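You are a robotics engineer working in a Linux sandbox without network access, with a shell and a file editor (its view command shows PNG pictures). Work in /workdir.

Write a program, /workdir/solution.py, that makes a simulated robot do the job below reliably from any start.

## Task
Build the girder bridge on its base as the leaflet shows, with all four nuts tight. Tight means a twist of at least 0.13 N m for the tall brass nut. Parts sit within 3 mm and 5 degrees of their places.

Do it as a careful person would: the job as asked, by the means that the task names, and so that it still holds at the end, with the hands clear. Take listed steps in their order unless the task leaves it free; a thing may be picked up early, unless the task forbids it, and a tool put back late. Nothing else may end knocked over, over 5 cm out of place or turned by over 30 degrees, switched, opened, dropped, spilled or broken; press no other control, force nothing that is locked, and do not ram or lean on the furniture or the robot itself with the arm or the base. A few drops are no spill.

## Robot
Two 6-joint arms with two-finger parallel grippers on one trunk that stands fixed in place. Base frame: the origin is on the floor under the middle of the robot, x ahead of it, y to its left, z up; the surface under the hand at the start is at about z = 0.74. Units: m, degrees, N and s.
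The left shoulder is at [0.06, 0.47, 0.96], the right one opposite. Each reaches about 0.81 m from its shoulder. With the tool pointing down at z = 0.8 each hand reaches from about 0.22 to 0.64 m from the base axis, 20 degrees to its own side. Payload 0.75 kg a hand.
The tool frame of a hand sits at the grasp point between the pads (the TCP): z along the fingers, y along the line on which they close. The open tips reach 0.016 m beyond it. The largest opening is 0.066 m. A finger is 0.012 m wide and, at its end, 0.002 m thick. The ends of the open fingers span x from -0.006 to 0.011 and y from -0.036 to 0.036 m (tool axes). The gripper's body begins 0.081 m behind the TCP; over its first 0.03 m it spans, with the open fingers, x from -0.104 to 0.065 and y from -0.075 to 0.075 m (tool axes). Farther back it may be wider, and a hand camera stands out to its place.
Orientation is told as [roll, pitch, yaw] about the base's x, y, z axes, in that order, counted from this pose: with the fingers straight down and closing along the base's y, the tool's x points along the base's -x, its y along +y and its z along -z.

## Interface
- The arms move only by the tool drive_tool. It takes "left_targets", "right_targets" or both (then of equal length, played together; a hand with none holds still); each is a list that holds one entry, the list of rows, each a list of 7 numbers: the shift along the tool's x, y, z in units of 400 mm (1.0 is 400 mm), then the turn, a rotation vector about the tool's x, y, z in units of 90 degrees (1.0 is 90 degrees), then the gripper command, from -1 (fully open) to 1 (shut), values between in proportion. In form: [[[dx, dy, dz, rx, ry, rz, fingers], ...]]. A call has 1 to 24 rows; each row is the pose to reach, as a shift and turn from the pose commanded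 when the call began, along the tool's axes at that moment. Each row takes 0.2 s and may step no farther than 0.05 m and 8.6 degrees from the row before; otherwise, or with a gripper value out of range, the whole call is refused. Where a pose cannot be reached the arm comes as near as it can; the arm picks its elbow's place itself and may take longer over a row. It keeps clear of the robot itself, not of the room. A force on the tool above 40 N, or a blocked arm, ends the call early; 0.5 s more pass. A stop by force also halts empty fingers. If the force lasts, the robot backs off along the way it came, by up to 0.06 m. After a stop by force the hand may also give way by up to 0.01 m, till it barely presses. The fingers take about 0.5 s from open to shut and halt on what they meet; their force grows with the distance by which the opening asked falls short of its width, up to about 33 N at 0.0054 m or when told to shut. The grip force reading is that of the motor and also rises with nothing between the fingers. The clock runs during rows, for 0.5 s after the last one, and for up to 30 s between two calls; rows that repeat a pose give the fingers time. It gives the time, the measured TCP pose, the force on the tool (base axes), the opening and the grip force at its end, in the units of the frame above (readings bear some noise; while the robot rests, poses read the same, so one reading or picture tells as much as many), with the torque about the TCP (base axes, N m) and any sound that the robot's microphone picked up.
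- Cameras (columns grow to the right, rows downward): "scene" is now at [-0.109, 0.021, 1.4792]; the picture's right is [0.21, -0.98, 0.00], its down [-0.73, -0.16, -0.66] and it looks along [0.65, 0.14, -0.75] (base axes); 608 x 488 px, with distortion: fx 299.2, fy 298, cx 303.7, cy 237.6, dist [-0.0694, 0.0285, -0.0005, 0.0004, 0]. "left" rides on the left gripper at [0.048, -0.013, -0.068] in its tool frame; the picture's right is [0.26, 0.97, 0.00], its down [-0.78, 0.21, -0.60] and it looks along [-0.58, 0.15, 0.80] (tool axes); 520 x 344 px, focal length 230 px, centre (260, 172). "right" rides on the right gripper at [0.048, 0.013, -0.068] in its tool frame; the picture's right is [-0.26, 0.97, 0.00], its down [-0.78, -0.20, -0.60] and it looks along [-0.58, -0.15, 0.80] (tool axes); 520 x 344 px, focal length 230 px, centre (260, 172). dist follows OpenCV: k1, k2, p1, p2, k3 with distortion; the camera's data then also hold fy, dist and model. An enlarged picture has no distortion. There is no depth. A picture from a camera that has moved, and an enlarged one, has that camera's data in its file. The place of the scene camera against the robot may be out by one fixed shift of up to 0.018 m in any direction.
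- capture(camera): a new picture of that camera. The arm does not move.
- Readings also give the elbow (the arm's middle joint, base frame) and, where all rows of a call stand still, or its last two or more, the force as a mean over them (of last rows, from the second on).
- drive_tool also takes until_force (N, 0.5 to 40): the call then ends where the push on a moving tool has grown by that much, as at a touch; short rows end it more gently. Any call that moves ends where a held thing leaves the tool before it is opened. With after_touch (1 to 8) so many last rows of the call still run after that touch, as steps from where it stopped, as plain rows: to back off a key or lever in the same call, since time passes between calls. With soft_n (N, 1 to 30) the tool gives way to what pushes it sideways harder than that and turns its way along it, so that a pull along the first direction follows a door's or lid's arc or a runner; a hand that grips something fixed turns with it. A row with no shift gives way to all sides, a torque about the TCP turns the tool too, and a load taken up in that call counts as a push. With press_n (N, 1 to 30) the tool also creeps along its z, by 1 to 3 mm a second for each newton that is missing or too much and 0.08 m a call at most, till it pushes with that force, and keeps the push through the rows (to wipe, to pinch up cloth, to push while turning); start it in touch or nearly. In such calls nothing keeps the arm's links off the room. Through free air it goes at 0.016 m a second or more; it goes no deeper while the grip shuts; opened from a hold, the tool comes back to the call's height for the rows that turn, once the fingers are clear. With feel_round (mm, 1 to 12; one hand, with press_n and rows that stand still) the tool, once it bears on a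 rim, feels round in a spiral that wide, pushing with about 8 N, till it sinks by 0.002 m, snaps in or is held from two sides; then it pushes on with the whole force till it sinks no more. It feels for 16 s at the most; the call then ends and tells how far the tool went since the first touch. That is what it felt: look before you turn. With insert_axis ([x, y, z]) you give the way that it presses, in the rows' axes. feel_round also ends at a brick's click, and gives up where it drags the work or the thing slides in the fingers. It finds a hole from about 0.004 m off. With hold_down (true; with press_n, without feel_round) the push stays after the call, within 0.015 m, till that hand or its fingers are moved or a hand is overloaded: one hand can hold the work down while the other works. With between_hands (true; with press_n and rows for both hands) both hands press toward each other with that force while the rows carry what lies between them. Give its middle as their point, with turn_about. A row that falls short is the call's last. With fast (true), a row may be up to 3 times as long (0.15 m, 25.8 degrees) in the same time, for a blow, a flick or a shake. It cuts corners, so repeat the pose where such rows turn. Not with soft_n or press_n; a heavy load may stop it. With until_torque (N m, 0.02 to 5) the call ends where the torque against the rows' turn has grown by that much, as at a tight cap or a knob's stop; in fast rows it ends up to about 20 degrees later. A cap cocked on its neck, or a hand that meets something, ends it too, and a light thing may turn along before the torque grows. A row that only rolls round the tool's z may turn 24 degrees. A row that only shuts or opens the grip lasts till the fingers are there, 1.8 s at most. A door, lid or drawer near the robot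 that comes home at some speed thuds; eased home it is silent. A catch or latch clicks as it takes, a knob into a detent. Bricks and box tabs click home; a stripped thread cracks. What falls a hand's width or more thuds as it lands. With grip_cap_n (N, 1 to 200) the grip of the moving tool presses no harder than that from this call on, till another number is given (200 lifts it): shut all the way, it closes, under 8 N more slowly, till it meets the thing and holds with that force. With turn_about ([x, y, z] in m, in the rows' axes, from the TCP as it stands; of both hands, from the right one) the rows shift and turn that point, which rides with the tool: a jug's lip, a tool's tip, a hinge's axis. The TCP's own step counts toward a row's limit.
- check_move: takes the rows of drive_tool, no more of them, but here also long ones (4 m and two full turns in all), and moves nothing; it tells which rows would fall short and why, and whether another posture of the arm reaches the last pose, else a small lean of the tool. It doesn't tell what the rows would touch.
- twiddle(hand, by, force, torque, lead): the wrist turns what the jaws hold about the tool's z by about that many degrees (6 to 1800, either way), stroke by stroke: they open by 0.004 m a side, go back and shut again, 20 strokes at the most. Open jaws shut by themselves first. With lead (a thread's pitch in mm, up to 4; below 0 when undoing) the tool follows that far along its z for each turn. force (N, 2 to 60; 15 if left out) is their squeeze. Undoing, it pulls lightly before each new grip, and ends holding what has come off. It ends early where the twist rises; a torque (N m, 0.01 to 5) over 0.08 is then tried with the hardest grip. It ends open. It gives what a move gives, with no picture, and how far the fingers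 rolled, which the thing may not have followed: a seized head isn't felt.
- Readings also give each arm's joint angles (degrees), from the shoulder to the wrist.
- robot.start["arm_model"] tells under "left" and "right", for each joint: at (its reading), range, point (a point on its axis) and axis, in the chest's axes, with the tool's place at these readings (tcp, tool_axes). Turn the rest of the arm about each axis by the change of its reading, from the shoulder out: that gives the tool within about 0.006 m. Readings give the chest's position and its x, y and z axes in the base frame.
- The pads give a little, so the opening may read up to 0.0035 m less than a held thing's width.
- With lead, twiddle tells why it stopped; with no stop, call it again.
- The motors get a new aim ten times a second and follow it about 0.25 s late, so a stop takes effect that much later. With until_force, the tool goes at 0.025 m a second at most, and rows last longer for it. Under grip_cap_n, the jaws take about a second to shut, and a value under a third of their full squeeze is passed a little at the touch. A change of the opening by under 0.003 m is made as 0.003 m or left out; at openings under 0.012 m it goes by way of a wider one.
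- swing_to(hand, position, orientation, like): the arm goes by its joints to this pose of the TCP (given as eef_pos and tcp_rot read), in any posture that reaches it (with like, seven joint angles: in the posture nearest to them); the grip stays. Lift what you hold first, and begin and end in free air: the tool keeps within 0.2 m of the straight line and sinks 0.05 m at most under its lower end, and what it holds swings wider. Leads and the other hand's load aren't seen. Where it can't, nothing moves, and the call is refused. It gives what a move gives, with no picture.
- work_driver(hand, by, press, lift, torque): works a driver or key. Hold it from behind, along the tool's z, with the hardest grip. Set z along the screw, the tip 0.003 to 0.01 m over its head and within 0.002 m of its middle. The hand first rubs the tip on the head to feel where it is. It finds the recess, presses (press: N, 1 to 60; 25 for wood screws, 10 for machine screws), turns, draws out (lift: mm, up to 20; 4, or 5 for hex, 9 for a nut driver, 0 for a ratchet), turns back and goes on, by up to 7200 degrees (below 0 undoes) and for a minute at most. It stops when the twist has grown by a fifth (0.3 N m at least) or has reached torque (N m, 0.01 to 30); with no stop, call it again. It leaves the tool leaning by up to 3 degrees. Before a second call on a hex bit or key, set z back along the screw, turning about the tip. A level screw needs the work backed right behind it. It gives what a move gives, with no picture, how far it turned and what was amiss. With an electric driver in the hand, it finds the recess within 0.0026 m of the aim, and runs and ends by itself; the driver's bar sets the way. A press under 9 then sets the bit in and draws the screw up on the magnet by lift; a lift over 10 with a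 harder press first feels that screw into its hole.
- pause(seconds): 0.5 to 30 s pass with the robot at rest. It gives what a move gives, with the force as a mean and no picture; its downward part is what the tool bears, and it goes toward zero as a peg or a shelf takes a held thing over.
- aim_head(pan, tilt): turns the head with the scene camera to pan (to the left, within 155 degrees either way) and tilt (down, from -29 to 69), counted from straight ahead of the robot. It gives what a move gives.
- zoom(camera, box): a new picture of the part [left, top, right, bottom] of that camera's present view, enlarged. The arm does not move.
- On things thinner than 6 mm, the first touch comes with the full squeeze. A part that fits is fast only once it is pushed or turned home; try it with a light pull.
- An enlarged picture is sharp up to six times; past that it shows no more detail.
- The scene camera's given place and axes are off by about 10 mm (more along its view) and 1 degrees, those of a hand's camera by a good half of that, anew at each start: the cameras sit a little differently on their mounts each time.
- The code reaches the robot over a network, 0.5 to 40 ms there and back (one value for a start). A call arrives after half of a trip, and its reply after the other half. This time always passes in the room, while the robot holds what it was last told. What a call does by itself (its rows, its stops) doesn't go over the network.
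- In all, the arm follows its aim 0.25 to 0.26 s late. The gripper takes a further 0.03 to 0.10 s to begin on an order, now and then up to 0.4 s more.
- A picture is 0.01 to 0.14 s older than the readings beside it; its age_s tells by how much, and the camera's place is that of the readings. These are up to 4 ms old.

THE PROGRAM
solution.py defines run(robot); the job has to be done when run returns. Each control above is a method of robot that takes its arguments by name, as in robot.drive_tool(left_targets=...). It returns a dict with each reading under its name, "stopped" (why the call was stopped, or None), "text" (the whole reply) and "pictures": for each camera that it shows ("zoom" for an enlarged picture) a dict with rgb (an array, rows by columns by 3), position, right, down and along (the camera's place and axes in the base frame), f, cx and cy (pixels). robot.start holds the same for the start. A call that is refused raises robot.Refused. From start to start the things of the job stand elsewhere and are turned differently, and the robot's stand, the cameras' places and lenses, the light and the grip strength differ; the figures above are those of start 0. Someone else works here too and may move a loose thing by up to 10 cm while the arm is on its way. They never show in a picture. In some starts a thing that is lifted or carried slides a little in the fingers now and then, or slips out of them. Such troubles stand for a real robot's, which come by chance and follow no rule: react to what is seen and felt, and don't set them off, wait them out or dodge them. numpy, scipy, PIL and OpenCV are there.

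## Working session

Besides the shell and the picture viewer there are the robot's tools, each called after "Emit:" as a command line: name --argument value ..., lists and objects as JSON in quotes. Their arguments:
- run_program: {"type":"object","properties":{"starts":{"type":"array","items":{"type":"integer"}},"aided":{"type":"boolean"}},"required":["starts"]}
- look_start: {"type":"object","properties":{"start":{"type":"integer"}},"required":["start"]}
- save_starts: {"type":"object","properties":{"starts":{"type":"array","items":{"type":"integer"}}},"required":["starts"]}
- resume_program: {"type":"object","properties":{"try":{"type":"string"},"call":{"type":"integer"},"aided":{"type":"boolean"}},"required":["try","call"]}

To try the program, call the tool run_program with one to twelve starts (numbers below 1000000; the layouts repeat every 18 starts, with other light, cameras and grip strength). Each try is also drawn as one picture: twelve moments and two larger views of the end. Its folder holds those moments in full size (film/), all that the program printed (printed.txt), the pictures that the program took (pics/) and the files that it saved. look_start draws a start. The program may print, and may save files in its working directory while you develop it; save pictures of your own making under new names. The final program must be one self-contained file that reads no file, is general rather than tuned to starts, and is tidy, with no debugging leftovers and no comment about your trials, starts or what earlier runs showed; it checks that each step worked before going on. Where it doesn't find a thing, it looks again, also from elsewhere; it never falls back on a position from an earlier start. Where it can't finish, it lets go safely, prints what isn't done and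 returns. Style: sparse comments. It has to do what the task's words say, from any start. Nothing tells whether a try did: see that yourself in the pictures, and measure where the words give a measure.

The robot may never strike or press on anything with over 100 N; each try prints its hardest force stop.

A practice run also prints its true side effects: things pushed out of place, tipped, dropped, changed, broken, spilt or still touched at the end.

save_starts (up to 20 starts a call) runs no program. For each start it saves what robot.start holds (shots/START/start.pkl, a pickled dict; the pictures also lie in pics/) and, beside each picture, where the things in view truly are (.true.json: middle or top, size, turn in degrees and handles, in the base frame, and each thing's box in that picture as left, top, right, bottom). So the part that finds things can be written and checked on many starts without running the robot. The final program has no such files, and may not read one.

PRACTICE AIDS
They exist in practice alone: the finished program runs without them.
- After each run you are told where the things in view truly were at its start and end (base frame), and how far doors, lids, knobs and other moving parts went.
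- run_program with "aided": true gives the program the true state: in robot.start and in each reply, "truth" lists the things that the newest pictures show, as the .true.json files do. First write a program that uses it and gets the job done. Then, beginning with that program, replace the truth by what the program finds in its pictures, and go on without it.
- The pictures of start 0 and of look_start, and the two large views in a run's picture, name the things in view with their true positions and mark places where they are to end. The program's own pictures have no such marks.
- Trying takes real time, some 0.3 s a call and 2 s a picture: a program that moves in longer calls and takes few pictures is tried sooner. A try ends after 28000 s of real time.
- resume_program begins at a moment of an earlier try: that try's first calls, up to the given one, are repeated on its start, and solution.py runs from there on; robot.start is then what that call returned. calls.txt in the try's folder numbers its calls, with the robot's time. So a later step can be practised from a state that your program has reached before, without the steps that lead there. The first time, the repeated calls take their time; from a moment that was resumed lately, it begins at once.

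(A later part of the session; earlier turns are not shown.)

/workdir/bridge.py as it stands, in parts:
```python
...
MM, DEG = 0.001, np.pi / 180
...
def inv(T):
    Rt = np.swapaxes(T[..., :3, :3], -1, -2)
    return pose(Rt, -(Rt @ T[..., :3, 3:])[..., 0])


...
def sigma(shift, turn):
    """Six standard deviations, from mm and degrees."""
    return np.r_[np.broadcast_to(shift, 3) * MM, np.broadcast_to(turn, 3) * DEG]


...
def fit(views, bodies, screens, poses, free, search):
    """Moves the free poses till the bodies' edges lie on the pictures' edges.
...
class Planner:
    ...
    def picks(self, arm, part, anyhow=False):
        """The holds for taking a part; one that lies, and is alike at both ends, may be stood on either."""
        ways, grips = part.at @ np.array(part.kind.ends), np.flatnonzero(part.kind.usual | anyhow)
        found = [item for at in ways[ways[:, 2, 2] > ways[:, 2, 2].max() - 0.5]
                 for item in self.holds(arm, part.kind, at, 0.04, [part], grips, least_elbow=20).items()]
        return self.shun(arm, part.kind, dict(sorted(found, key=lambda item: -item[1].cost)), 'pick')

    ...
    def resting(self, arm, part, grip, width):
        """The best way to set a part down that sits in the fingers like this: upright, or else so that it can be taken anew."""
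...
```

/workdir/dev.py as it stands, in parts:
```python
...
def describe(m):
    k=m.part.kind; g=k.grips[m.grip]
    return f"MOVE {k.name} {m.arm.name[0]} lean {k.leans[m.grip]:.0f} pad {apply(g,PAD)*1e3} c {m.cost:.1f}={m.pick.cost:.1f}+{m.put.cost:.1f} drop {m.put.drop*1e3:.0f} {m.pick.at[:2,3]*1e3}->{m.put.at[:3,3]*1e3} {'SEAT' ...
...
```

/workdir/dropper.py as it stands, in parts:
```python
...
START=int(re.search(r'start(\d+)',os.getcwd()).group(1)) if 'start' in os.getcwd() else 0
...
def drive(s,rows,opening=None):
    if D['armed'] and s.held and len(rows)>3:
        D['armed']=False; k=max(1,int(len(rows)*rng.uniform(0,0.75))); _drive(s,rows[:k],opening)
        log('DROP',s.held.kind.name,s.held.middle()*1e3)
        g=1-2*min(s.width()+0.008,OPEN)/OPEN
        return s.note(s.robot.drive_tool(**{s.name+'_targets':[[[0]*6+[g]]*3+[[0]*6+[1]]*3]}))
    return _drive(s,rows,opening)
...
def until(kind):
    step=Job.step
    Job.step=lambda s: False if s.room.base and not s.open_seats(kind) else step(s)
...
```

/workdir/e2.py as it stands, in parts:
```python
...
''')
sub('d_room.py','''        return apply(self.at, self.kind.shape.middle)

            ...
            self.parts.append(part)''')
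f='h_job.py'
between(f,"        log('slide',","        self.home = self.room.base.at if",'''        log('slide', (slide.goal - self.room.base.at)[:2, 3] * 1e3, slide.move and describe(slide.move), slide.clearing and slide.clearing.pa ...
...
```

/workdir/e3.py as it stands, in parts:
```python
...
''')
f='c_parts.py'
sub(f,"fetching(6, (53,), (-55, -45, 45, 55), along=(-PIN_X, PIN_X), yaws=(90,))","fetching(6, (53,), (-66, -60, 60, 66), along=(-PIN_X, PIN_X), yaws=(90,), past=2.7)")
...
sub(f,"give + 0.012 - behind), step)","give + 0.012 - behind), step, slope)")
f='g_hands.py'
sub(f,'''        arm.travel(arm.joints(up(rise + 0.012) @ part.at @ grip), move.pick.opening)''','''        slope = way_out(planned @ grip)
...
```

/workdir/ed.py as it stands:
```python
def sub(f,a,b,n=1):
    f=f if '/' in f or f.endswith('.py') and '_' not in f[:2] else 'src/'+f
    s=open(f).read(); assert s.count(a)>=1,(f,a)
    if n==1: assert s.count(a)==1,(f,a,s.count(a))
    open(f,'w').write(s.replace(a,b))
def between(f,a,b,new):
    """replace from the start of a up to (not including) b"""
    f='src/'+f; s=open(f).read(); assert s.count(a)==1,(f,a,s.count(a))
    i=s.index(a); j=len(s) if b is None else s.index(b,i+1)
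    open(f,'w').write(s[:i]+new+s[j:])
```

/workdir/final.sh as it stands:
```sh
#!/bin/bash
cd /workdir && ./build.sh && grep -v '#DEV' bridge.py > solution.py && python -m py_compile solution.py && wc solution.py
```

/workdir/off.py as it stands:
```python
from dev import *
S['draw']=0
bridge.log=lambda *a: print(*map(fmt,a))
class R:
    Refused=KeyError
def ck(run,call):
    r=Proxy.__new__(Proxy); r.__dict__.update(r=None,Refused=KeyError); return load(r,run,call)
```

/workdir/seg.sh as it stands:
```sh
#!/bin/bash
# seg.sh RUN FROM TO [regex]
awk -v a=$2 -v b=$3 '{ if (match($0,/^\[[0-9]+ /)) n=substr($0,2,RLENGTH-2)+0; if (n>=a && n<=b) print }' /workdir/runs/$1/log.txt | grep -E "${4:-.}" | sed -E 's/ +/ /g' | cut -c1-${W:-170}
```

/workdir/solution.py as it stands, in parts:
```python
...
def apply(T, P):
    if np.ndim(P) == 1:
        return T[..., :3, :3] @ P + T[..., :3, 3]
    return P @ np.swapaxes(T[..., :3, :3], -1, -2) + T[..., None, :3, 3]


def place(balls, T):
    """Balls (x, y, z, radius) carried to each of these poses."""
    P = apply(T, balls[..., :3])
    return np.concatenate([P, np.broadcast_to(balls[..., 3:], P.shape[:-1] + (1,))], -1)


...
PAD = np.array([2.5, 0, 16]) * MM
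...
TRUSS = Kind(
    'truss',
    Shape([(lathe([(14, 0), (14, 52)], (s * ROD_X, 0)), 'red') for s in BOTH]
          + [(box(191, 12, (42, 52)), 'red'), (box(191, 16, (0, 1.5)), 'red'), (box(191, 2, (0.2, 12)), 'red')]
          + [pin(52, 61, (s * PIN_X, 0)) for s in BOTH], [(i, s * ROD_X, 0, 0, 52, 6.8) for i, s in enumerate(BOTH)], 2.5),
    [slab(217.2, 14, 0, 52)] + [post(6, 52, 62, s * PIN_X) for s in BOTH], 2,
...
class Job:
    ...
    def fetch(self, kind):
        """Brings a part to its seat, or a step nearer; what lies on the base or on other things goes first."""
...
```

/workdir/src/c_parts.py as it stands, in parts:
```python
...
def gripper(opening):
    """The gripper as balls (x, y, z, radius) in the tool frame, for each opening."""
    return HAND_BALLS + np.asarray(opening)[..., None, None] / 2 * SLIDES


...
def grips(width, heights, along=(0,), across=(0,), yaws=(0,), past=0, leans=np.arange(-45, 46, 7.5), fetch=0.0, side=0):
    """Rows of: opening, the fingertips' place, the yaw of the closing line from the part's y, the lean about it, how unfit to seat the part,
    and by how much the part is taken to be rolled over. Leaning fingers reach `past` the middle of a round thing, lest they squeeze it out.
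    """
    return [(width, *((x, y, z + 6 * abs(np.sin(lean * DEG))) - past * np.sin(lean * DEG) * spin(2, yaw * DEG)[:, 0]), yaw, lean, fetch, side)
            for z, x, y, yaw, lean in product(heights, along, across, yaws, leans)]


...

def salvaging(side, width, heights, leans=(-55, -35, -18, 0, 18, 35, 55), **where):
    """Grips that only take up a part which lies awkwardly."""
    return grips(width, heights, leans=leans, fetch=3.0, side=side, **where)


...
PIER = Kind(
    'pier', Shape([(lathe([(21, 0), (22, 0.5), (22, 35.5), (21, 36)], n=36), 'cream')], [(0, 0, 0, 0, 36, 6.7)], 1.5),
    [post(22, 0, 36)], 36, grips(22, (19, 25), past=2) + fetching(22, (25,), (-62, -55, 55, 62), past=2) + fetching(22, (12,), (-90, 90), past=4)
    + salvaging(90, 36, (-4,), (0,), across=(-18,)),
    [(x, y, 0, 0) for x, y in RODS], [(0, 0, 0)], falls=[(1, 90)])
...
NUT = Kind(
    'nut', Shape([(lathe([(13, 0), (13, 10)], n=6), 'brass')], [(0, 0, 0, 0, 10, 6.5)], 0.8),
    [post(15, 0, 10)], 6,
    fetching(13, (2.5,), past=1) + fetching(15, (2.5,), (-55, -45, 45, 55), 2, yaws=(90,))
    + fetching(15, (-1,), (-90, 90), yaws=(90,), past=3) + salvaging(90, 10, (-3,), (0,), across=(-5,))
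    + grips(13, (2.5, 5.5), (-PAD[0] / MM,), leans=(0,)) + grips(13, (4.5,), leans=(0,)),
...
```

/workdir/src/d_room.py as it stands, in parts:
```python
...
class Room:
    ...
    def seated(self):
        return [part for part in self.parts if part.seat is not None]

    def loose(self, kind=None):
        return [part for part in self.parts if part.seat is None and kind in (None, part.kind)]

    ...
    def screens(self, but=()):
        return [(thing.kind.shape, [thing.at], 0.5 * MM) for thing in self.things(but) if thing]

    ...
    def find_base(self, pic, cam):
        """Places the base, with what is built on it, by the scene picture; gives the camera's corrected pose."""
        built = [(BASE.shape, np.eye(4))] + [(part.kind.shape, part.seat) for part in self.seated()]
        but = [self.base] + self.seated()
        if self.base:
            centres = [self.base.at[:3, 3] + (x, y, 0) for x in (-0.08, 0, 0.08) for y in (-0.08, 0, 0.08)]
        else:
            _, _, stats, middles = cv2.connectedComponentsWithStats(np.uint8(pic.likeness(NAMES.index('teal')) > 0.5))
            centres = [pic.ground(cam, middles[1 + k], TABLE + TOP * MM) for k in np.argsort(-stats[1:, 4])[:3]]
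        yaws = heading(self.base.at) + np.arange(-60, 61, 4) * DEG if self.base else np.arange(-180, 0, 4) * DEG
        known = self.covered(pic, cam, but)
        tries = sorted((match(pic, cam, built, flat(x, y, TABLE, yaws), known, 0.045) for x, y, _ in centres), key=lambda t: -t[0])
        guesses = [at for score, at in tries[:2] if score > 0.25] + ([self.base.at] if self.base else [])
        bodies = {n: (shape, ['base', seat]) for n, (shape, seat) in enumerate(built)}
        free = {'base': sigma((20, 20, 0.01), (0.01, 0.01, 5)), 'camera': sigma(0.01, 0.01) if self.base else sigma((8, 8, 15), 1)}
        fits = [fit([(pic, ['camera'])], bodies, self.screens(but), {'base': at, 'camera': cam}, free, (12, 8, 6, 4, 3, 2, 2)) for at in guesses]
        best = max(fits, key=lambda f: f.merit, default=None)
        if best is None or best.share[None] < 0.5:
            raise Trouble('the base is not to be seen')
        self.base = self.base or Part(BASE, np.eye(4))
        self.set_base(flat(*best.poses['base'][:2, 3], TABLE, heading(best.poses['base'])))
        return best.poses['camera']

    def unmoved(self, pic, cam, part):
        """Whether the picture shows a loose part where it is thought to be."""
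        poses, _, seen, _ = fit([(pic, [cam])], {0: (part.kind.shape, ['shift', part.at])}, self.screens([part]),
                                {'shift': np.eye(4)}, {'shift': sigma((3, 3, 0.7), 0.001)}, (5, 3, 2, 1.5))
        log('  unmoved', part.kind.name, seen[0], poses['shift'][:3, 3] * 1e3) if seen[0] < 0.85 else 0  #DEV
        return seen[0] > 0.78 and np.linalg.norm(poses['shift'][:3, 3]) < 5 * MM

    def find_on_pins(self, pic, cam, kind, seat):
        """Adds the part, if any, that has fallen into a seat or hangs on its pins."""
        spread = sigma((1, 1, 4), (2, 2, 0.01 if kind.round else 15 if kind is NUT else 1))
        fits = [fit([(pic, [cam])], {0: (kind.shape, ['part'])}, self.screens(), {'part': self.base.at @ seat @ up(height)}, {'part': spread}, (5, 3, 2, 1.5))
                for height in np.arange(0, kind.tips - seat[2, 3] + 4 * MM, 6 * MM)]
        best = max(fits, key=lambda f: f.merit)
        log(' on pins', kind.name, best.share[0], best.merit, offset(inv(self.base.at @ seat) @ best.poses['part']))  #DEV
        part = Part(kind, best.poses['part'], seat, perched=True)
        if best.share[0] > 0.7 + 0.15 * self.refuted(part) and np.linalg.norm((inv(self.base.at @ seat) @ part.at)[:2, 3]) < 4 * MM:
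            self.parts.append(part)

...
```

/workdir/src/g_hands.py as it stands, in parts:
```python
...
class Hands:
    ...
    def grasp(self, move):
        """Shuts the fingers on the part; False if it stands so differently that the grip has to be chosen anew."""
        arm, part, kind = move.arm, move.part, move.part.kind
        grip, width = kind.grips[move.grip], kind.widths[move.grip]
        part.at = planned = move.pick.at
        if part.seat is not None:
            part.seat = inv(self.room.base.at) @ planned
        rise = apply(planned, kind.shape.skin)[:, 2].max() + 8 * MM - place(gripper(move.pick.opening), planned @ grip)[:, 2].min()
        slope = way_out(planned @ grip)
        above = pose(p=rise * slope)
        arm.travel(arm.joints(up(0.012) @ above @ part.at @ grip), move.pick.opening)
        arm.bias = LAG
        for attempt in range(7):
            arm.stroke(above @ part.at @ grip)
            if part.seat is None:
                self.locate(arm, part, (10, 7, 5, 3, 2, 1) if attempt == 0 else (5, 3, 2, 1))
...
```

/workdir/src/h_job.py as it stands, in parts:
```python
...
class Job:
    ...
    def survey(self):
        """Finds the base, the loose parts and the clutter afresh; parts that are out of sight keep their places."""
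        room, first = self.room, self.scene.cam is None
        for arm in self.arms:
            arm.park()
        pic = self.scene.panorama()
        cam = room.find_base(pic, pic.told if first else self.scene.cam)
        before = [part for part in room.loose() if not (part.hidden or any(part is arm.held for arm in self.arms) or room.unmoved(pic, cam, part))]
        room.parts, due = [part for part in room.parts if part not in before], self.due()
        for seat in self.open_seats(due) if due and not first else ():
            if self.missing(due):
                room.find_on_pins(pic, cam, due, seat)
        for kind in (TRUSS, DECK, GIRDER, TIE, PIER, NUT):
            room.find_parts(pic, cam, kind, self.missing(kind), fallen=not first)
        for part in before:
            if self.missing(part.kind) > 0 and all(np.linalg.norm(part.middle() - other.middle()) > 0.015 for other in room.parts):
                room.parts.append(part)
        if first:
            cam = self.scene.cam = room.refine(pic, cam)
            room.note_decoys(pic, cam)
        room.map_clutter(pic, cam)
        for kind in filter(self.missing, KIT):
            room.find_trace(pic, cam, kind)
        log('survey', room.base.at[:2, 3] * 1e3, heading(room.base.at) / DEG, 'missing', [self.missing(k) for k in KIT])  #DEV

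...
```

```bash
cd /workdir && cat > e4.py <<'E'
from ed import *
f='d_room.py'
sub(f,"if best is None or best.share[None] < 0.5:","if best is None or max(best.share[None], best.share[0] - 0.1) < 0.5:")
between(f,"    def unmoved(","    def find_on_pins(",'''    def compare(self, pic, cam, part):
        return fit([(pic, [cam])], {0: (part.kind.shape, ['shift', part.at])}, self.screens([part]),
                   {'shift': np.eye(4)}, {'shift': sigma((3, 3, 0.7), 0.001)}, (5, 3, 2, 1.5))

    def unmoved(self, pic, cam, part):
        """Whether the picture shows a loose part where it is thought to be."""
        poses, _, seen, _ = self.compare(pic, cam, part)
        log('  unmoved', part.kind.name, seen[0], poses['shift'][:3, 3] * 1e3) if seen[0] < 0.85 else 0  #DEV
        return seen[0] > 0.78 and np.linalg.norm(poses['shift'][:3, 3]) < 5 * MM

    def doubt_seated(self, pic, cam):
        """Marks for a closer look the larger parts that the picture should show in their seats, and does not."""
        for part in self.seated():
            found = part.kind not in (PIER, NUT) and self.compare(pic, cam, part)
            log('  seated', part.kind.name, found.share[0], found.merit) if found and found.share[0] < 0.6 else 0  #DEV
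            if found and found.share[0] < 0.25 and found.merit < -25:
                part.seat, part.near, part.hidden = None, part.seat, True

''')
sub('h_job.py',"        before = [part for part in room.loose()","        room.doubt_seated(pic, cam)\n        before = [part for part in room.loose()")
E
python e4.py && ./final.sh; for s in 40 49 50; do n=$(grep -m1 DROP runs/043_start$s/log.txt | sed -E 's/^\[([0-9]+).*/\1/'); W=125 ./seg.sh 043_start$s $n 9999 'DROP|MOVE|TROUBLE|anyhow truss|!!' | sed -E 's/\[([0-9]+ ){7}[0-9]+\]//'; done; grep -B6 "TROUBLE the deck" runs/043_start50/log.txt | cut -c1-130 | tail -4; grep -B2 "TROUBLE the fingers" runs/043_start40/log.txt | cut -c1-130; ls runs/043_start4[678]/ck runs/043_start50/ck | tr '\n' ' ' | sed 's/.pkl//g'
```

```text
  2264  16225 125887 solution.py
[450 569s o110] DROP truss [ 334.9 -145. 931.4]
[451 572s o110] !! drive_tool None ['heard: thud']
[451 572s o110] TROUBLE the truss has slipped out of the fingers dropper.py", line 16, in drive
[475 597s o148] anyhow truss 0.82 1128.50  [ 360.3 -110.1 771.1] [-0.0, 0.0, 1.0]
[496 625s o186] anyhow truss 0.86 1427.00  [ 334.2 -144.4 770.6] [0.0, -0.0, 1.0]
[505 631s o186] MOVE truss r lean -8 pad [ 0. 0. 43.8] c 1.5=0.6+0.8 drop 0 [ 334.2 -144.4]->[410.3 -30.6 793.1] SEAT
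[539 668s o198] MOVE truss r lean 15 pad [ 0. 0. 44.6] c 0.8=0.1+0.4 drop 0 [ 360.3 -110.1]->[484.9 -14.5 793.1] SEAT
[549 686s o200] DROP truss [415.3 -55.2 936.3]
[550 688s o200] TROUBLE the truss has slipped out of the fingers dropper.py", line 16, in drive
[575 718s o238] anyhow truss 0.89 1063.00  [346.4 -30.5 810.4] [-0.62, 0.79, 0.0]
[584 724s o238] MOVE truss r lean -55 pad [33.9 0. 57.9] c 17.4=2.5+1.1 drop 0 [351. -60.7]->[ 385. -200. 740.] 
[592 740s o240] TROUBLE the fingers do not get down round the truss ridge.py", line 2119, in carry
[601 744s o240] MOVE truss l lean 45 pad [-33.9 0. 57.2] c 18.4=5.3+0.1 drop 0 [352.1 -60.9]->[340. 120. 740.] 
[637 799s o280] MOVE truss l lean -22 pad [-15. 0. 45.3] c 2.4=0.2+0.8 drop 0 [341.2 120.8]->[485.2 -14.4 793.1] SEAT
[430 542s o105] DROP truss [276.2 56.1 867.5]
[431 544s o105] !! drive_tool None ['heard: thud']
[431 544s o105] TROUBLE the truss has slipped out of the fingers dropper.py", line 16, in drive
[455 570s o143] anyhow truss 0.84 1263.00  [275. 54.7 771.1] [-0.0, -0.0, 1.0]
[464 577s o143] MOVE truss l lean -15 pad [ 0. 0. 44.6] c 0.8=0.1+0.4 drop 0 [336.3 9.2]->[459.9 2.8 793.1] SEAT
[507 626s o159] MOVE truss l lean -8 pad [ 0. 0. 43.8] c 1.6=0.7+0.7 drop 0 [275.1 54.5]->[383.9 6.9 793.1] SEAT
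[519 644s o162] DROP truss [271.8 61.8 902.6]
[520 646s o162] !! drive_tool None ['heard: thud']
[520 646s o162] TROUBLE the truss has slipped out of the fingers dropper.py", line 16, in drive
[545 676s o200] anyhow truss 0.82 1303.00  [268.8 60.6 770.7] [0.0, 0.0, 1.0]
[554 683s o200] MOVE truss r lean -15 pad [ 0. 0. 44.6] c 3.2=1.4+1.4 drop 0 [268.8 60.6]->[384. 7. 793.1] SEAT
[527 694s o163] DROP truss [314.9 17.3 850.4]
[528 696s o163] TROUBLE the truss has slipped out of the fingers dropper.py", line 16, in drive
[552 722s o201] anyhow truss 0.90 1568.00  [313.2 15.5 771.5] [-0.0, 0.0, 1.0]
[561 730s o201] MOVE truss l lean -8 pad [ 0. 0. 43.8] c 0.1=0.0+0.0 drop 0 [313.1 15.5]->[443.8 50.1 793.1] SEAT
[604 778s o217] MOVE truss l lean -8 pad [ 0. 0. 43.8] c 0.9=0.1+0.7 drop 0 [387.6 240.7]->[368.1 42.5 793.1] SEAT
[616 799s o220] DROP truss [387.7 115.1 947.6]
[617 801s o220] TROUBLE the truss has slipped out of the fingers dropper.py", line 16, in drive
[642 830s o258] anyhow truss 0.86 839.50  [393.6 133.6 807.8] [-0.04, 1.0, -0.03]
[651 836s o258] MOVE truss l lean 0 pad [55. -3. 26.] c 32.5=0.5+0.5 drop 0 [363.5 129.1]->[363.5 129.1 808.7] 
[678 880s o264] MOVE truss l lean -45 pad [33.9 0. 57.2] c 15.0=2.8+0.5 drop 0 [548.4 294.5]->[550. 300. 740.] 
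[689 904s o282] !! drive_tool stopped in row 5 (left hand): the held thing left the tool; the commanded pose is now the measu
[689 904s o282] TROUBLE the truss has slipped out of the fingers ridge.py", line 1036, in drive
[712 928s o320] anyhow truss 0.80 1090.50  [557. 304.3 747.2] [0.0, 1.0, -0.03]
[721 934s o320] MOVE truss l lean 18 pad [ 0. -1.1 26. ] c 23.1=0.4+0.4 drop 0 [530.2 289.4]->[530.2 289.4 748. ] 
[742 973s o342] MOVE truss l lean -45 pad [-33.9 0. 57.2] c 14.3=2.2+0.5 drop 0 [500. 199.7]->[505. 200. 740.] 
[761 1009s o379] TROUBLE the truss is not to be seen in the fingers ge.py", line 1805, in set_down
[778 1033s o380] TROUBLE the truss is not where it was ge.py", line 1817, in set_down
[799 1059s o418] anyhow truss 0.87 983.00  [430.3 199.5 770.4] [-0.0, 0.0, 1.0]
[808 1066s o418] MOVE truss l lean 8 pad [ 0. 0. 43.8] c 2.2=0.7+1.5 drop 0 [430.1 199.5]->[367.3 42.2 793.1] SEAT
[386 488s o99] CHECKPOINT  cpu 25.78
[386 488s o99] MOVE deck l lean 30 pad [15.   0.   5.5] c 3.2=0.5+0.8 drop 0 [443.   43.2]->[581.7  58.2 793.1] SEAT
[391 502s o100] locate deck 0.22 [11.3  0.7 -1.1 -0.  -0.  -2.3]
[391 502s o100] TROUBLE the deck is not where it was ridge.py", line 1707, in grasp
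[591 738s o240]  align 1.36 [ 0.5 -1.4 -3.  -0.2  0.1  0.2] 39.97
[592 740s o240]  down [ 22.7 -35.8 -39.1  -0.1  -0.4   0.5] [-0.4  2.1 57.7]
[592 740s o240] TROUBLE the fingers do not get down round the truss ridge.py", line 2119, in carry
runs/043_start46/ck: 120 14 163 208 258 293 347 382 404 431 443 460 47 485 509 521 545 557 581 593 617 629 653 665 689 701 725 737 761 773 797 809 81 833 845 869 start  runs/043_start47/ck: 117 14 170 212 233 252 271 313 361 379 421 459 46 480 505 517 534 558 582 607 620 632 644 656 668 680 692 704 716 728 79 start  runs/043_start48/ck: 10 114 158 201 221 259 304 324 366 400 419 42 440 472 483 496 517 565 591 609 622 639 648 669 695 705 714 735 752 76 767 776 797 810 823 844 889 start  runs/043_start50/ck: 10 117 161 208 233 271 325 345 386 391 400 42 420 456 476 513 528 541 561 604 617 630 651 678 689 702 721 742 76 761 778 787 808 848 start 
```

```bash
cd /workdir && cat > e5.py <<'E'
from ed import *
sub('g_hands.py',"        rise = apply(planned, kind.shape.skin)[:, 2].max() + 8 * MM - place(","        skin = apply(planned, kind.shape.skin)\n        top = skin[np.linalg.norm((skin - apply(planned @ grip, PAD))[:, :2], axis=1) < 0.05, 2].max()\n        rise = top + 8 * MM - place(")
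E
python e5.py && ./final.sh && cat > t45.py <<'E'
from off import *
for run,c in (('043_start46',509),('043_start47',582),('043_start48',565),('043_start48',591),('043_start50',651),('043_start40',584)):
    job=ck(run,c); t=time.time()
    job.carry=lambda m: print(run,describe(m),f'{time.time()-t:.0f}s'); job.slide_base=lambda s: print('slide')
    try: job.fetch(TRUSS)
    except Trouble as e: print(run,e)
E
python t45.py; cat > drop.py <<'E'
import sys; sys.path.insert(0,'/workdir')
from dropper import *
D['plan']={('truss',START%2):1,(('deck',0),('pier',3),('girder',1))[START%3]:1}
until(TRUSS)
run=play
E
sed -i 's/rng.uniform(0,0.75)/rng.uniform(0.3,0.8)/' dropper.py; cp drop.py solution.py
```

```text
  2266  16240 125997 solution.py
043_start46 there is no way to move a truss on
043_start47 MOVE truss r lean -18 pad [-55.    3.9  26. ] c 33.0=0.6+0.6 drop 0 [396.9 -76. ]->[396.9 -76.  803.5]  2s
043_start48 MOVE truss l lean 0 pad [ 0. -3. 26.] c 22.3=0.0+0.0 drop 0 [296.  -68.5]->[296.  -68.5 748. ]  19s
043_start48 MOVE truss l lean 60 pad [-33.9  -2.3  58.2] c 16.3=2.6+0.4 drop 0 [418.  208.5]->[445. 220. 740.]  7s
043_start50 MOVE truss l lean 0 pad [55. -3. 26.] c 32.5=0.5+0.5 drop 0 [363.5 129.1]->[363.5 129.1 808.7]  16s
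043_start40 MOVE truss r lean -60 pad [33.9  2.3 58.2] c 18.0=2.2+1.2 drop 0 [351.  -60.7]->[ 385. -200.  740.]  1s
```

```bash
cd /workdir && cat > t44.py <<'E'
from off import *
job=ck('043_start46',509); pl,room=job.planner,job.room
p=[p for p in room.loose(TRUSS) if p.perched][0]; k=TRUSS
for arm in job.arms:
    for g,h in pl.picks(arm,p,True).items():
        put=pl.resting(arm,p,inv(k.grips[g]),k.widths[g])
        print(arm.name,k.widths[g],k.leans[g],apply(k.grips[g],PAD)*1e3,round(h.cost,1),put and put.cost)
        for rest in k.rests:
            b=place(gripper(0.06),rest@k.grips[g]); print('  low',(b[:,2]-b[:,3]).min())
E
python t44.py | head -12
```

```text
left 0.052000000000000005 55.0 [ 0.   1.9 26. ] 6.7 None
  low -0.052000000000000005
  low -0.014703103614553419
left 0.052000000000000005 55.0 [ 0.   6.9 26. ] 4.3 None
  low -0.052000000000000005
  low -0.00970310361455342
left 0.052000000000000005 55.0 [80.   1.9 26. ] 2.0 None
  low -0.052000000000000005
  low -0.014703103614553419
left 0.052000000000000005 55.0 [15.   6.9 26. ] 1.5 None
  low -0.052000000000000005
  low -0.00970310361455342
```

```bash
cd /workdir && cat > e6.py <<'E'
from ed import *
sub('c_parts.py',"return grips(width, heights, leans=leans, fetch=3.0, side=side, **where)","return grips(width, heights, leans=leans, fetch=3.0, side=side, yaws=(0, 180) if side == 90 else (0,), **where)")
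sub('c_parts.py',"leans=(-55, -35, -18, 0, 18, 35, 55), **where):\n    \"\"\"Grips that only","leans=(-58, -48, -35, -18, 0, 18, 35, 48, 58), **where):\n    \"\"\"Grips that only")
E
python e6.py && ./final.sh && python t44.py | grep -v low | head; python t45.py; cp drop.py solution.py
```

```text
  2266  16250 126045 solution.py
left 0.052000000000000005 58.0 [ 0.   2.1 26. ] 8.1 None
left 0.052000000000000005 -48.0 [-55.    6.5  26. ] 4.9 17.4474238680951
left 0.052000000000000005 48.0 [ 0.   1.5 26. ] 4.7 16.44515639960915
left 0.052000000000000005 -18.0 [ 0.  -1.1 26. ] 4.7 14.818251831535315
left 0.052000000000000005 58.0 [ 0.   7.1 26. ] 4.5 None
left 0.052000000000000005 -18.0 [ 0.   3.9 26. ] 4.0 14.814371357448161
left 0.052000000000000005 -48.0 [15.   1.5 26. ] 3.0 17.38558420557951
left 0.052000000000000005 48.0 [15.   1.5 26. ] 2.9 16.4330108405888
left 0.052000000000000005 0.0 [80.  2. 26.] 2.5 14.417699440768551
left 0.052000000000000005 58.0 [80.   2.1 26. ] 2.4 None
043_start46 MOVE truss l lean -18 pad [15.   3.9 26. ] c 23.6=0.2+0.2 drop 0 [450.7  49.9]->[450.7  49.9 804.1]  22s
043_start47 MOVE truss r lean -18 pad [-55.    3.9  26. ] c 33.0=0.6+0.6 drop 0 [396.9 -76. ]->[396.9 -76.  803.5]  7s
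043_start48 MOVE truss l lean 0 pad [ 0. -3. 26.] c 22.3=0.0+0.0 drop 0 [296.  -68.5]->[296.  -68.5 748. ]  44s
043_start48 MOVE truss l lean 60 pad [-33.9  -2.3  58.2] c 16.3=2.6+0.4 drop 0 [418.  208.5]->[445. 220. 740.]  14s
043_start50 MOVE truss l lean 0 pad [55. -3. 26.] c 31.7=0.0+0.0 drop 0 [363.5 129.1]->[363.5 129.1 808.7]  45s
043_start40 MOVE truss r lean -60 pad [33.9  2.3 58.2] c 18.0=2.2+1.2 drop 0 [351.  -60.7]->[ 385. -200.  740.]  1s
```

Emit:
run_program --starts '[36,37,46,47,51,52,53,57]'

```text
start 36: the program ran to its end; ended at 806 s after 650 calls; force stops 0; side effects: none; picture: runs/044_start36/film.png
truly, at the start (base frame, m): bridge base middle [0.528, -0.025, 0.798], turned -90.0 degrees; cream pier middle [0.651, 0.213, 0.758], turned 172.0 degrees; cream pier middle [0.695, 0.276, 0.758], turned -94.0 degrees; cream pier middle [0.559, 0.312, 0.758], turned -140.0 degrees; cream pier middle [0.624, 0.13, 0.758], turned 175.0 degrees; green cross girder middle [0.527, 0.168, 0.75], turned 3.0 degrees; green cross girder middle [0.368, 0.154, 0.75], turned -14.0 degrees; blue bridge deck middle [0.413, -0.025, 0.746], turned -90.0 degrees; red side truss middle [0.352, -0.072, 0.77], turned 83.0 degrees; red side truss middle [0.284, 0.038, 0.77], turned 91.0 degrees; yellow top tie middle [0.3, 0.303, 0.746], turned -102.0 degrees; yellow top tie middle [0.406, 0.326, 0.746], turned -105.0 degrees; yellow top tie middle [0.744, 0.364, 0.746], turned 18.0 degrees; yellow top tie middle [0.351, 0.269, 0.746], turned -88.0 degrees; tall brass nut middle [0.476, -0.239, 0.745], turned 135.0 degrees; tall brass nut middle [0.542, -0.232, 0.745], turned -141.0 degrees
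truly, at the end (base frame, m): bridge base middle [0.434, 0.005, 0.798], turned -91.0 degrees; cream pier middle [0.394, -0.096, 0.774], turned 76.0 degrees; cream pier middle [0.475, 0.106, 0.774], turned -142.0 degrees; cream pier middle [0.399, 0.107, 0.774], turned -155.0 degrees; green cross girder middle [0.431, -0.096, 0.792], turned 179.0 degrees; green cross girder middle [0.436, 0.107, 0.792], turned -1.0 degrees; blue bridge deck middle [0.433, 0.006, 0.799], turned -91.0 degrees; red side truss middle [0.473, 0.004, 0.824], turned 89.0 degrees; red side truss middle [0.396, 0.006, 0.824], turned 89.0 degrees; yellow top tie middle [0.3, 0.303, 0.746], turned -102.0 degrees; yellow top tie middle [0.406, 0.326, 0.746], turned -105.0 degrees; yellow top tie middle [0.744, 0.364, 0.746], turned 18.0 degrees; yellow top tie middle [0.351, 0.269, 0.746], turned -88.0 degrees; tall brass nut middle [0.476, -0.239, 0.745], turned 135.0 degrees; tall brass nut middle [0.542, -0.232, 0.745], turned -141.0 degrees; tall brass nut middle [0.568, -0.289, 0.745], turned 56.0 degrees
Setback: the deck has slipped out of the fingers.
Setback: the truss has slipped out of the fingers.
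Not done: 4 tie(s) not in place; 4 nut(s) not in place; the base not back in its place.

start 37: the program ran to its end; ended at 1238 s after 1120 calls; force stops 0; side effects: none; picture: runs/044_start37/film.png
truly, at the start (base frame, m): bridge base middle [0.543, -0.115, 0.798], turned -85.0 degrees; cream pier middle [0.573, 0.189, 0.758], turned -136.0 degrees; cream pier middle [0.627, 0.18, 0.758], turned -126.0 degrees; cream pier middle [0.63, 0.082, 0.758], turned -1.0 degrees; cream pier middle [0.665, 0.285, 0.758], turned 13.0 degrees; green cross girder middle [0.553, 0.096, 0.75], turned -144.0 degrees; green cross girder middle [0.397, 0.104, 0.75], turned 5.0 degrees; blue bridge deck middle [0.418, -0.07, 0.746], turned -88.0 degrees; red side truss middle [0.338, -0.086, 0.77], turned -90.0 degrees; red side truss middle [0.292, -0.135, 0.77], turned -92.0 degrees; yellow top tie middle [0.384, 0.287, 0.746], turned -43.0 degrees; yellow top tie middle [0.476, 0.195, 0.746], turned 152.0 degrees; yellow top tie middle [0.277, 0.286, 0.746], turned 102.0 degrees; yellow top tie middle [0.507, 0.293, 0.746], turned 44.0 degrees; tall brass nut middle [0.506, -0.341, 0.745], turned -105.0 degrees; tall brass nut middle [0.65, -0.357, 0.745], turned -58.0 degrees
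truly, at the end (base frame, m): bridge base middle [0.417, -0.031, 0.798], turned -85.0 degrees; cream pier middle [0.388, -0.135, 0.774], turned 151.0 degrees; cream pier middle [0.371, 0.067, 0.774], turned -157.0 degrees; cream pier middle [0.447, 0.074, 0.774], turned -34.0 degrees; cream pier middle [0.464, -0.128, 0.774], turned -23.0 degrees; green cross girder middle [0.425, -0.131, 0.792], turned -175.0 degrees; green cross girder middle [0.408, 0.071, 0.792], turned 5.0 degrees; blue bridge deck middle [0.416, -0.03, 0.799], turned -85.0 degrees; red side truss middle [0.315, -0.041, 0.77], turned -91.0 degrees; red side truss middle [0.379, -0.034, 0.824], turned -85.0 degrees; yellow top tie middle [0.384, 0.287, 0.746], turned -43.0 degrees; yellow top tie middle [0.476, 0.195, 0.746], turned 152.0 degrees; yellow top tie middle [0.277, 0.286, 0.746], turned 102.0 degrees; yellow top tie middle [0.507, 0.293, 0.746], turned 44.0 degrees; tall brass nut middle [0.506, -0.341, 0.745], turned -105.0 degrees; tall brass nut middle [0.65, -0.357, 0.745], turned -58.0 degrees
Setback: the pier has slipped out of the fingers.
Setback: the pier has slipped out of the fingers.
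Setback: the truss has slipped out of the fingers.
Setback: the deck is not to be seen in its place.
Setback: no deck is to be found.
Setback: there is no way to move a deck on.
Setback: no deck is to be found.
Setback: there is no way to move a deck on.
Setback: there is no way to move a deck on.
Setback: there is no way to move a deck on.
Setback: no deck is to be found.
Setback: there is no way to move a deck on.
Setback: there is no way to move a deck on.
Setback: there is no way to move a deck on.
Not done: 1 deck(s) not in place; 1 truss(s) not in place; 4 tie(s) not in place; 4 nut(s) not in place; the base not back in its place.

start 46: the program ran to its end; ended at 1068 s after 807 calls; force stops 0; side effects: none; picture: runs/044_start46/film.png
truly, at the start (base frame, m): bridge base middle [0.564, 0.068, 0.798], turned -90.0 degrees; cream pier middle [0.475, 0.398, 0.758], turned 22.0 degrees; cream pier middle [0.659, 0.269, 0.758], turned -59.0 degrees; cream pier middle [0.607, 0.345, 0.758], turned 18.0 degrees; cream pier middle [0.431, 0.333, 0.758], turned -2.0 degrees; green cross girder middle [0.77, 0.315, 0.75], turned 149.0 degrees; green cross girder middle [0.434, 0.234, 0.75], turned -163.0 degrees; blue bridge deck middle [0.463, 0.025, 0.746], turned -90.0 degrees; red side truss middle [0.388, -0.029, 0.77], turned -91.0 degrees; red side truss middle [0.321, 0.065, 0.77], turned 81.0 degrees; yellow top tie middle [0.356, 0.315, 0.746], turned -90.0 degrees; yellow top tie middle [0.315, 0.303, 0.746], turned -82.0 degrees; yellow top tie middle [0.373, 0.414, 0.746], turned -16.0 degrees; yellow top tie middle [0.534, 0.311, 0.746], turned -77.0 degrees; tall brass nut middle [0.643, -0.098, 0.745], turned -61.0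 degrees; tall brass nut middle [0.585, -0.221, 0.745], turned 164.0 degrees
truly, at the end (base frame, m): bridge base middle [0.445, -0.015, 0.798], turned -79.0 degrees; cream pier middle [0.388, 0.078, 0.774], turned -13.0 degrees; cream pier middle [0.427, -0.122, 0.774], turned -41.0 degrees; cream pier middle [0.502, -0.108, 0.774], turned -119.0 degrees; green cross girder middle [0.463, -0.114, 0.792], turned -169.0 degrees; green cross girder middle [0.425, 0.085, 0.792], turned -169.0 degrees; blue bridge deck middle [0.444, -0.015, 0.799], turned -79.0 degrees; red side truss middle [0.407, -0.022, 0.824], turned -79.0 degrees; red side truss middle [0.482, -0.008, 0.824], turned 101.0 degrees; yellow top tie middle [0.356, 0.315, 0.746], turned -90.0 degrees; yellow top tie middle [0.315, 0.303, 0.746], turned -82.0 degrees; yellow top tie middle [0.373, 0.414, 0.746], turned -16.0 degrees; yellow top tie middle [0.534, 0.311, 0.746], turned -77.0 degrees; tall brass nut middle [0.643, -0.098, 0.745], turned -61.0 degrees; tall brass nut middle [0.585, -0.221, 0.745], turned 164.0 degrees; tall brass nut middle [0.557, -0.203, 0.745], turned 112.0 degrees
Setback: the pier has slipped out of the fingers.
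Setback: the truss has slipped out of the fingers.
Not done: 4 tie(s) not in place; 4 nut(s) not in place; the base not back in its place.

start 47: the program ran to its end; ended at 960 s after 738 calls; force stops 0; side effects: none; picture: runs/044_start47/film.png
truly, at the start (base frame, m): bridge base middle [0.528, 0.025, 0.798], turned -90.0 degrees; cream pier middle [0.547, 0.415, 0.758], turned -63.0 degrees; cream pier middle [0.619, -0.022, 0.758], turned -162.0 degrees; cream pier middle [0.356, 0.149, 0.758], turned -158.0 degrees; cream pier middle [0.575, 0.291, 0.758], turned 51.0 degrees; green cross girder middle [0.541, 0.213, 0.75], turned 6.0 degrees; green cross girder middle [0.407, 0.251, 0.75], turned 174.0 degrees; blue bridge deck middle [0.425, 0.014, 0.746], turned -90.0 degrees; red side truss middle [0.353, -0.029, 0.77], turned -89.0 degrees; red side truss middle [0.277, -0.054, 0.77], turned -88.0 degrees; yellow top tie middle [0.314, 0.347, 0.746], turned 2.0 degrees; yellow top tie middle [0.453, 0.402, 0.746], turned 166.0 degrees; yellow top tie middle [0.329, 0.301, 0.746], turned -178.0 degrees; yellow top tie middle [0.583, 0.355, 0.746], turned -25.0 degrees; tall brass nut middle [0.592, -0.162, 0.745], turned 64.0 degrees; tall brass nut middle [0.641, -0.212, 0.745], turned 133.0 degrees
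truly, at the end (base frame, m): bridge base middle [0.384, 0.002, 0.798], turned -67.0 degrees; cream pier middle [0.309, 0.08, 0.774], turned -103.0 degrees; cream pier middle [0.388, -0.107, 0.774], turned -110.0 degrees; cream pier middle [0.459, -0.077, 0.774], turned -112.0 degrees; green cross girder middle [0.423, -0.092, 0.792], turned -157.0 degrees; green cross girder middle [0.344, 0.095, 0.792], turned -157.0 degrees; blue bridge deck middle [0.383, 0.001, 0.799], turned -67.0 degrees; red side truss middle [0.349, -0.013, 0.824], turned -67.0 degrees; red side truss middle [0.419, 0.017, 0.824], turned -67.0 degrees; yellow top tie middle [0.314, 0.347, 0.746], turned 2.0 degrees; yellow top tie middle [0.453, 0.402, 0.746], turned 166.0 degrees; yellow top tie middle [0.329, 0.301, 0.746], turned -178.0 degrees; yellow top tie middle [0.583, 0.355, 0.746], turned -25.0 degrees; tall brass nut middle [0.592, -0.162, 0.745], turned 64.0 degrees; tall brass nut middle [0.507, -0.197, 0.745], turned 178.0 degrees; cross screwdriver middle [0.413, 0.47, 0.755], turned 0.0 degrees
Setback: the girder has slipped out of the fingers.
Setback: the truss has slipped out of the fingers.
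Not done: 4 tie(s) not in place; 4 nut(s) not in place; the base not back in its place.

start 51: the program ran to its end; ended at 864 s after 741 calls; force stops 0; side effects: none; picture: runs/044_start51/film.png
truly, at the start (base frame, m): bridge base middle [0.529, -0.224, 0.798], turned -89.0 degrees; cream pier middle [0.414, 0.199, 0.758], turned -15.0 degrees; cream pier middle [0.466, 0.17, 0.758], turned -47.0 degrees; cream pier middle [0.355, 0.184, 0.758], turned -110.0 degrees; cream pier middle [0.59, 0.247, 0.758], turned 101.0 degrees; green cross girder middle [0.603, -0.003, 0.75], turned 32.0 degrees; green cross girder middle [0.436, 0.004, 0.75], turned 163.0 degrees; blue bridge deck middle [0.422, -0.191, 0.746], turned -89.0 degrees; red side truss middle [0.357, -0.198, 0.77], turned -90.0 degrees; red side truss middle [0.296, -0.247, 0.77], turned -100.0 degrees; yellow top tie middle [0.285, -0.038, 0.746], turned 105.0 degrees; yellow top tie middle [0.543, 0.139, 0.746], turned -136.0 degrees; yellow top tie middle [0.427, 0.101, 0.746], turned -20.0 degrees; yellow top tie middle [0.653, 0.168, 0.746], turned 148.0 degrees; tall brass nut middle [0.563, -0.461, 0.745], turned 131.0 degrees; tall brass nut middle [0.63, -0.301, 0.745], turned -71.0 degrees
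truly, at the end (base frame, m): bridge base middle [0.48, -0.249, 0.798], turned -86.0 degrees; cream pier middle [0.45, -0.353, 0.774], turned -103.0 degrees; cream pier middle [0.512, -0.145, 0.774], turned -84.0 degrees; cream pier middle [0.436, -0.15, 0.774], turned -25.0 degrees; green cross girder middle [0.473, -0.148, 0.792], turned 4.0 degrees; green cross girder middle [0.487, -0.35, 0.792], turned -176.0 degrees; blue bridge deck middle [0.479, -0.248, 0.799], turned -86.0 degrees; red side truss middle [0.519, -0.246, 0.824], turned -86.0 degrees; red side truss middle [0.443, -0.252, 0.824], turned -86.0 degrees; yellow top tie middle [0.285, -0.038, 0.746], turned 105.0 degrees; yellow top tie middle [0.543, 0.139, 0.746], turned -136.0 degrees; yellow top tie middle [0.427, 0.101, 0.746], turned -20.0 degrees; yellow top tie middle [0.653, 0.168, 0.746], turned 148.0 degrees; tall brass nut middle [0.563, -0.461, 0.745], turned 131.0 degrees; tall brass nut middle [0.67, -0.377, 0.745], turned -134.0 degrees; tall brass nut middle [0.63, -0.301, 0.745], turned -71.0 degrees
Setback: the girder has slipped out of the fingers.
Setback: the deck has slipped out of the fingers.
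Setback: the deck does not sit right.
Setback: the truss has slipped out of the fingers.
Not done: 4 tie(s) not in place; 4 nut(s) not in place; the base not back in its place.

start 52: the program ran to its end; ended at 916 s after 734 calls; force stops 0; side effects: none; picture: runs/044_start52/film.png
truly, at the start (base frame, m): bridge base middle [0.578, 0.025, 0.798], turned -90.0 degrees; cream pier middle [0.545, 0.403, 0.758], turned -104.0 degrees; cream pier middle [0.472, 0.42, 0.758], turned -112.0 degrees; cream pier middle [0.68, 0.337, 0.758], turned 21.0 degrees; cream pier middle [0.339, 0.164, 0.758], turned 21.0 degrees; green cross girder middle [0.602, 0.247, 0.75], turned -42.0 degrees; green cross girder middle [0.764, 0.313, 0.75], turned -126.0 degrees; blue bridge deck middle [0.459, 0.105, 0.746], turned -96.0 degrees; red side truss middle [0.393, 0.017, 0.77], turned -92.0 degrees; red side truss middle [0.344, -0.002, 0.77], turned -85.0 degrees; yellow top tie middle [0.347, 0.248, 0.746], turned 81.0 degrees; yellow top tie middle [0.414, 0.323, 0.746], turned -104.0 degrees; yellow top tie middle [0.501, 0.358, 0.746], turned 4.0 degrees; yellow top tie middle [0.526, 0.236, 0.746], turned -87.0 degrees; tall brass nut middle [0.635, -0.172, 0.745], turned -145.0 degrees; tall brass nut middle [0.689, 0.134, 0.745], turned 158.0 degrees
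truly, at the end (base frame, m): bridge base middle [0.413, 0.043, 0.798], turned -99.0 degrees; cream pier middle [0.391, 0.149, 0.774], turned -147.0 degrees; cream pier middle [0.436, -0.063, 0.774], turned -139.0 degrees; cream pier middle [0.361, -0.052, 0.774], turned 13.0 degrees; green cross girder middle [0.428, 0.144, 0.792], turned -9.0 degrees; green cross girder middle [0.397, -0.057, 0.792], turned 171.0 degrees; blue bridge deck middle [0.412, 0.044, 0.799], turned -99.0 degrees; red side truss middle [0.451, 0.037, 0.824], turned -99.0 degrees; red side truss middle [0.375, 0.048, 0.824], turned -99.0 degrees; yellow top tie middle [0.347, 0.248, 0.746], turned 81.0 degrees; yellow top tie middle [0.414, 0.323, 0.746], turned -104.0 degrees; yellow top tie middle [0.501, 0.358, 0.746], turned 4.0 degrees; yellow top tie middle [0.526, 0.236, 0.746], turned -87.0 degrees; tall brass nut middle [0.635, -0.172, 0.745], turned -145.0 degrees; tall brass nut middle [0.679, -0.261, 0.745], turned -5.0 degrees; cross screwdriver middle [0.463, 0.47, 0.755], turned 0.0 degrees
Setback: the pier has slipped out of the fingers.
Setback: the girder is not where it was.
Setback: the truss has slipped out of the fingers.
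Not done: 4 tie(s) not in place; 4 nut(s) not in place; the base not back in its place.

start 53: the program ran to its end; ended at 910 s after 743 calls; force stops 0; side effects: none; picture: runs/044_start53/film.png
truly, at the start (base frame, m): bridge base middle [0.532, -0.069, 0.798], turned -90.0 degrees; cream pier middle [0.625, 0.054, 0.758], turned 25.0 degrees; cream pier middle [0.375, 0.296, 0.758], turned 108.0 degrees; cream pier middle [0.527, 0.315, 0.758], turned -138.0 degrees; cream pier middle [0.629, 0.314, 0.758], turned -42.0 degrees; green cross girder middle [0.547, 0.149, 0.75], turned -15.0 degrees; green cross girder middle [0.408, 0.129, 0.75], turned -26.0 degrees; blue bridge deck middle [0.428, -0.067, 0.746], turned -89.0 degrees; red side truss middle [0.337, -0.053, 0.77], turned -93.0 degrees; red side truss middle [0.289, -0.068, 0.77], turned -96.0 degrees; yellow top tie middle [0.301, 0.119, 0.746], turned -91.0 degrees; yellow top tie middle [0.325, 0.221, 0.746], turned -2.0 degrees; yellow top tie middle [0.541, 0.222, 0.746], turned -166.0 degrees; yellow top tie middle [0.458, 0.273, 0.746], turned 101.0 degrees; tall brass nut middle [0.445, -0.223, 0.745], turned 103.0 degrees; tall brass nut middle [0.624, -0.092, 0.745], turned -169.0 degrees
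truly, at the end (base frame, m): bridge base middle [0.428, -0.005, 0.798], turned -90.0 degrees; cream pier middle [0.466, 0.096, 0.774], turned 12.0 degrees; cream pier middle [0.39, -0.107, 0.774], turned 137.0 degrees; cream pier middle [0.466, -0.107, 0.774], turned 60.0 degrees; cream pier middle [0.39, 0.096, 0.774], turned -66.0 degrees; green cross girder middle [0.427, 0.097, 0.792], turned 0.0 degrees; green cross girder middle [0.427, -0.107, 0.792], turned 180.0 degrees; blue bridge deck middle [0.427, -0.004, 0.799], turned -90.0 degrees; red side truss middle [0.466, -0.005, 0.824], turned -90.0 degrees; red side truss middle [0.39, -0.005, 0.824], turned -90.0 degrees; yellow top tie middle [0.301, 0.119, 0.746], turned -91.0 degrees; yellow top tie middle [0.325, 0.221, 0.746], turned -2.0 degrees; yellow top tie middle [0.541, 0.222, 0.746], turned -166.0 degrees; yellow top tie middle [0.458, 0.273, 0.746], turned 101.0 degrees; tall brass nut middle [0.445, -0.223, 0.745], turned 103.0 degrees; tall brass nut middle [0.624, -0.092, 0.745], turned -169.0 degrees
Setback: the pier is not where it was.
Setback: the pier has slipped out of the fingers.
Setback: the pier has slipped out of the fingers.
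Setback: the girder has slipped out of the fingers.
Setback: the truss has slipped out of the fingers.
Not done: 4 tie(s) not in place; 4 nut(s) not in place; the base not back in its place.

start 57: the program ran to its end; ended at 761 s after 784 calls; force stops 0; side effects: none; picture: runs/044_start57/film.png
truly, at the start (base frame, m): bridge base middle [0.519, -0.295, 0.798], turned -88.0 degrees; cream pier middle [0.312, 0.099, 0.758], turned -18.0 degrees; cream pier middle [0.515, 0.086, 0.758], turned -169.0 degrees; cream pier middle [0.685, 0.135, 0.758], turned 159.0 degrees; cream pier middle [0.536, -0.043, 0.758], turned -101.0 degrees; green cross girder middle [0.565, -0.099, 0.75], turned -173.0 degrees; green cross girder middle [0.604, 0.057, 0.75], turned -3.0 degrees; blue bridge deck middle [0.413, -0.275, 0.746], turned -90.0 degrees; red side truss middle [0.356, -0.275, 0.77], turned -87.0 degrees; red side truss middle [0.318, -0.253, 0.77], turned -91.0 degrees; yellow top tie middle [0.307, -0.062, 0.746], turned -89.0 degrees; yellow top tie middle [0.41, -0.094, 0.746], turned -159.0 degrees; yellow top tie middle [0.395, 0.098, 0.746], turned -13.0 degrees; yellow top tie middle [0.433, -0.002, 0.746], turned -83.0 degrees; tall brass nut middle [0.6, -0.535, 0.745], turned -149.0 degrees; tall brass nut middle [0.633, -0.364, 0.745], turned 18.0 degrees
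truly, at the end (base frame, m): bridge base middle [0.528, -0.294, 0.798], turned -88.0 degrees; cream pier middle [0.487, -0.193, 0.774], turned -54.0 degrees; cream pier middle [0.563, -0.192, 0.774], turned -140.0 degrees; cream pier middle [0.493, -0.396, 0.774], turned -109.0 degrees; green cross girder middle [0.531, -0.396, 0.792], turned 2.0 degrees; green cross girder middle [0.525, -0.193, 0.792], turned -178.0 degrees; blue bridge deck middle [0.519, -0.295, 0.806], turned -88.0 degrees; red side truss middle [0.356, -0.275, 0.77], turned -87.0 degrees; red side truss middle [0.318, -0.253, 0.77], turned -91.0 degrees; yellow top tie middle [0.307, -0.062, 0.746], turned -89.0 degrees; yellow top tie middle [0.41, -0.094, 0.746], turned -159.0 degrees; yellow top tie middle [0.395, 0.098, 0.746], turned -13.0 degrees; yellow top tie middle [0.433, -0.002, 0.746], turned -83.0 degrees; tall brass nut middle [0.6, -0.535, 0.745], turned -149.0 degrees; tall brass nut middle [0.633, -0.364, 0.745], turned 18.0 degrees; tall brass nut middle [0.656, -0.228, 0.745], turned -15.0 degrees
Setback: the deck has slipped out of the fingers.
Setback: the deck does not sit right.
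Setback: the fingers shut on 1 mm, which is no deck.
Setback: the deck has slipped out of the fingers.
Setback: there is no way to move a deck on.
Setback: there is no way to move a deck on.
Setback: there is no way to move a deck on.
Setback: there is no way to move a deck on.
Setback: there is no way to move a deck on.
Setback: there is no way to move a deck on.
Setback: there is no way to move a deck on.
Setback: there is no way to move a deck on.
Not done: 1 deck(s) not in place; 2 truss(s) not in place; 4 tie(s) not in place; 4 nut(s) not in place.
```

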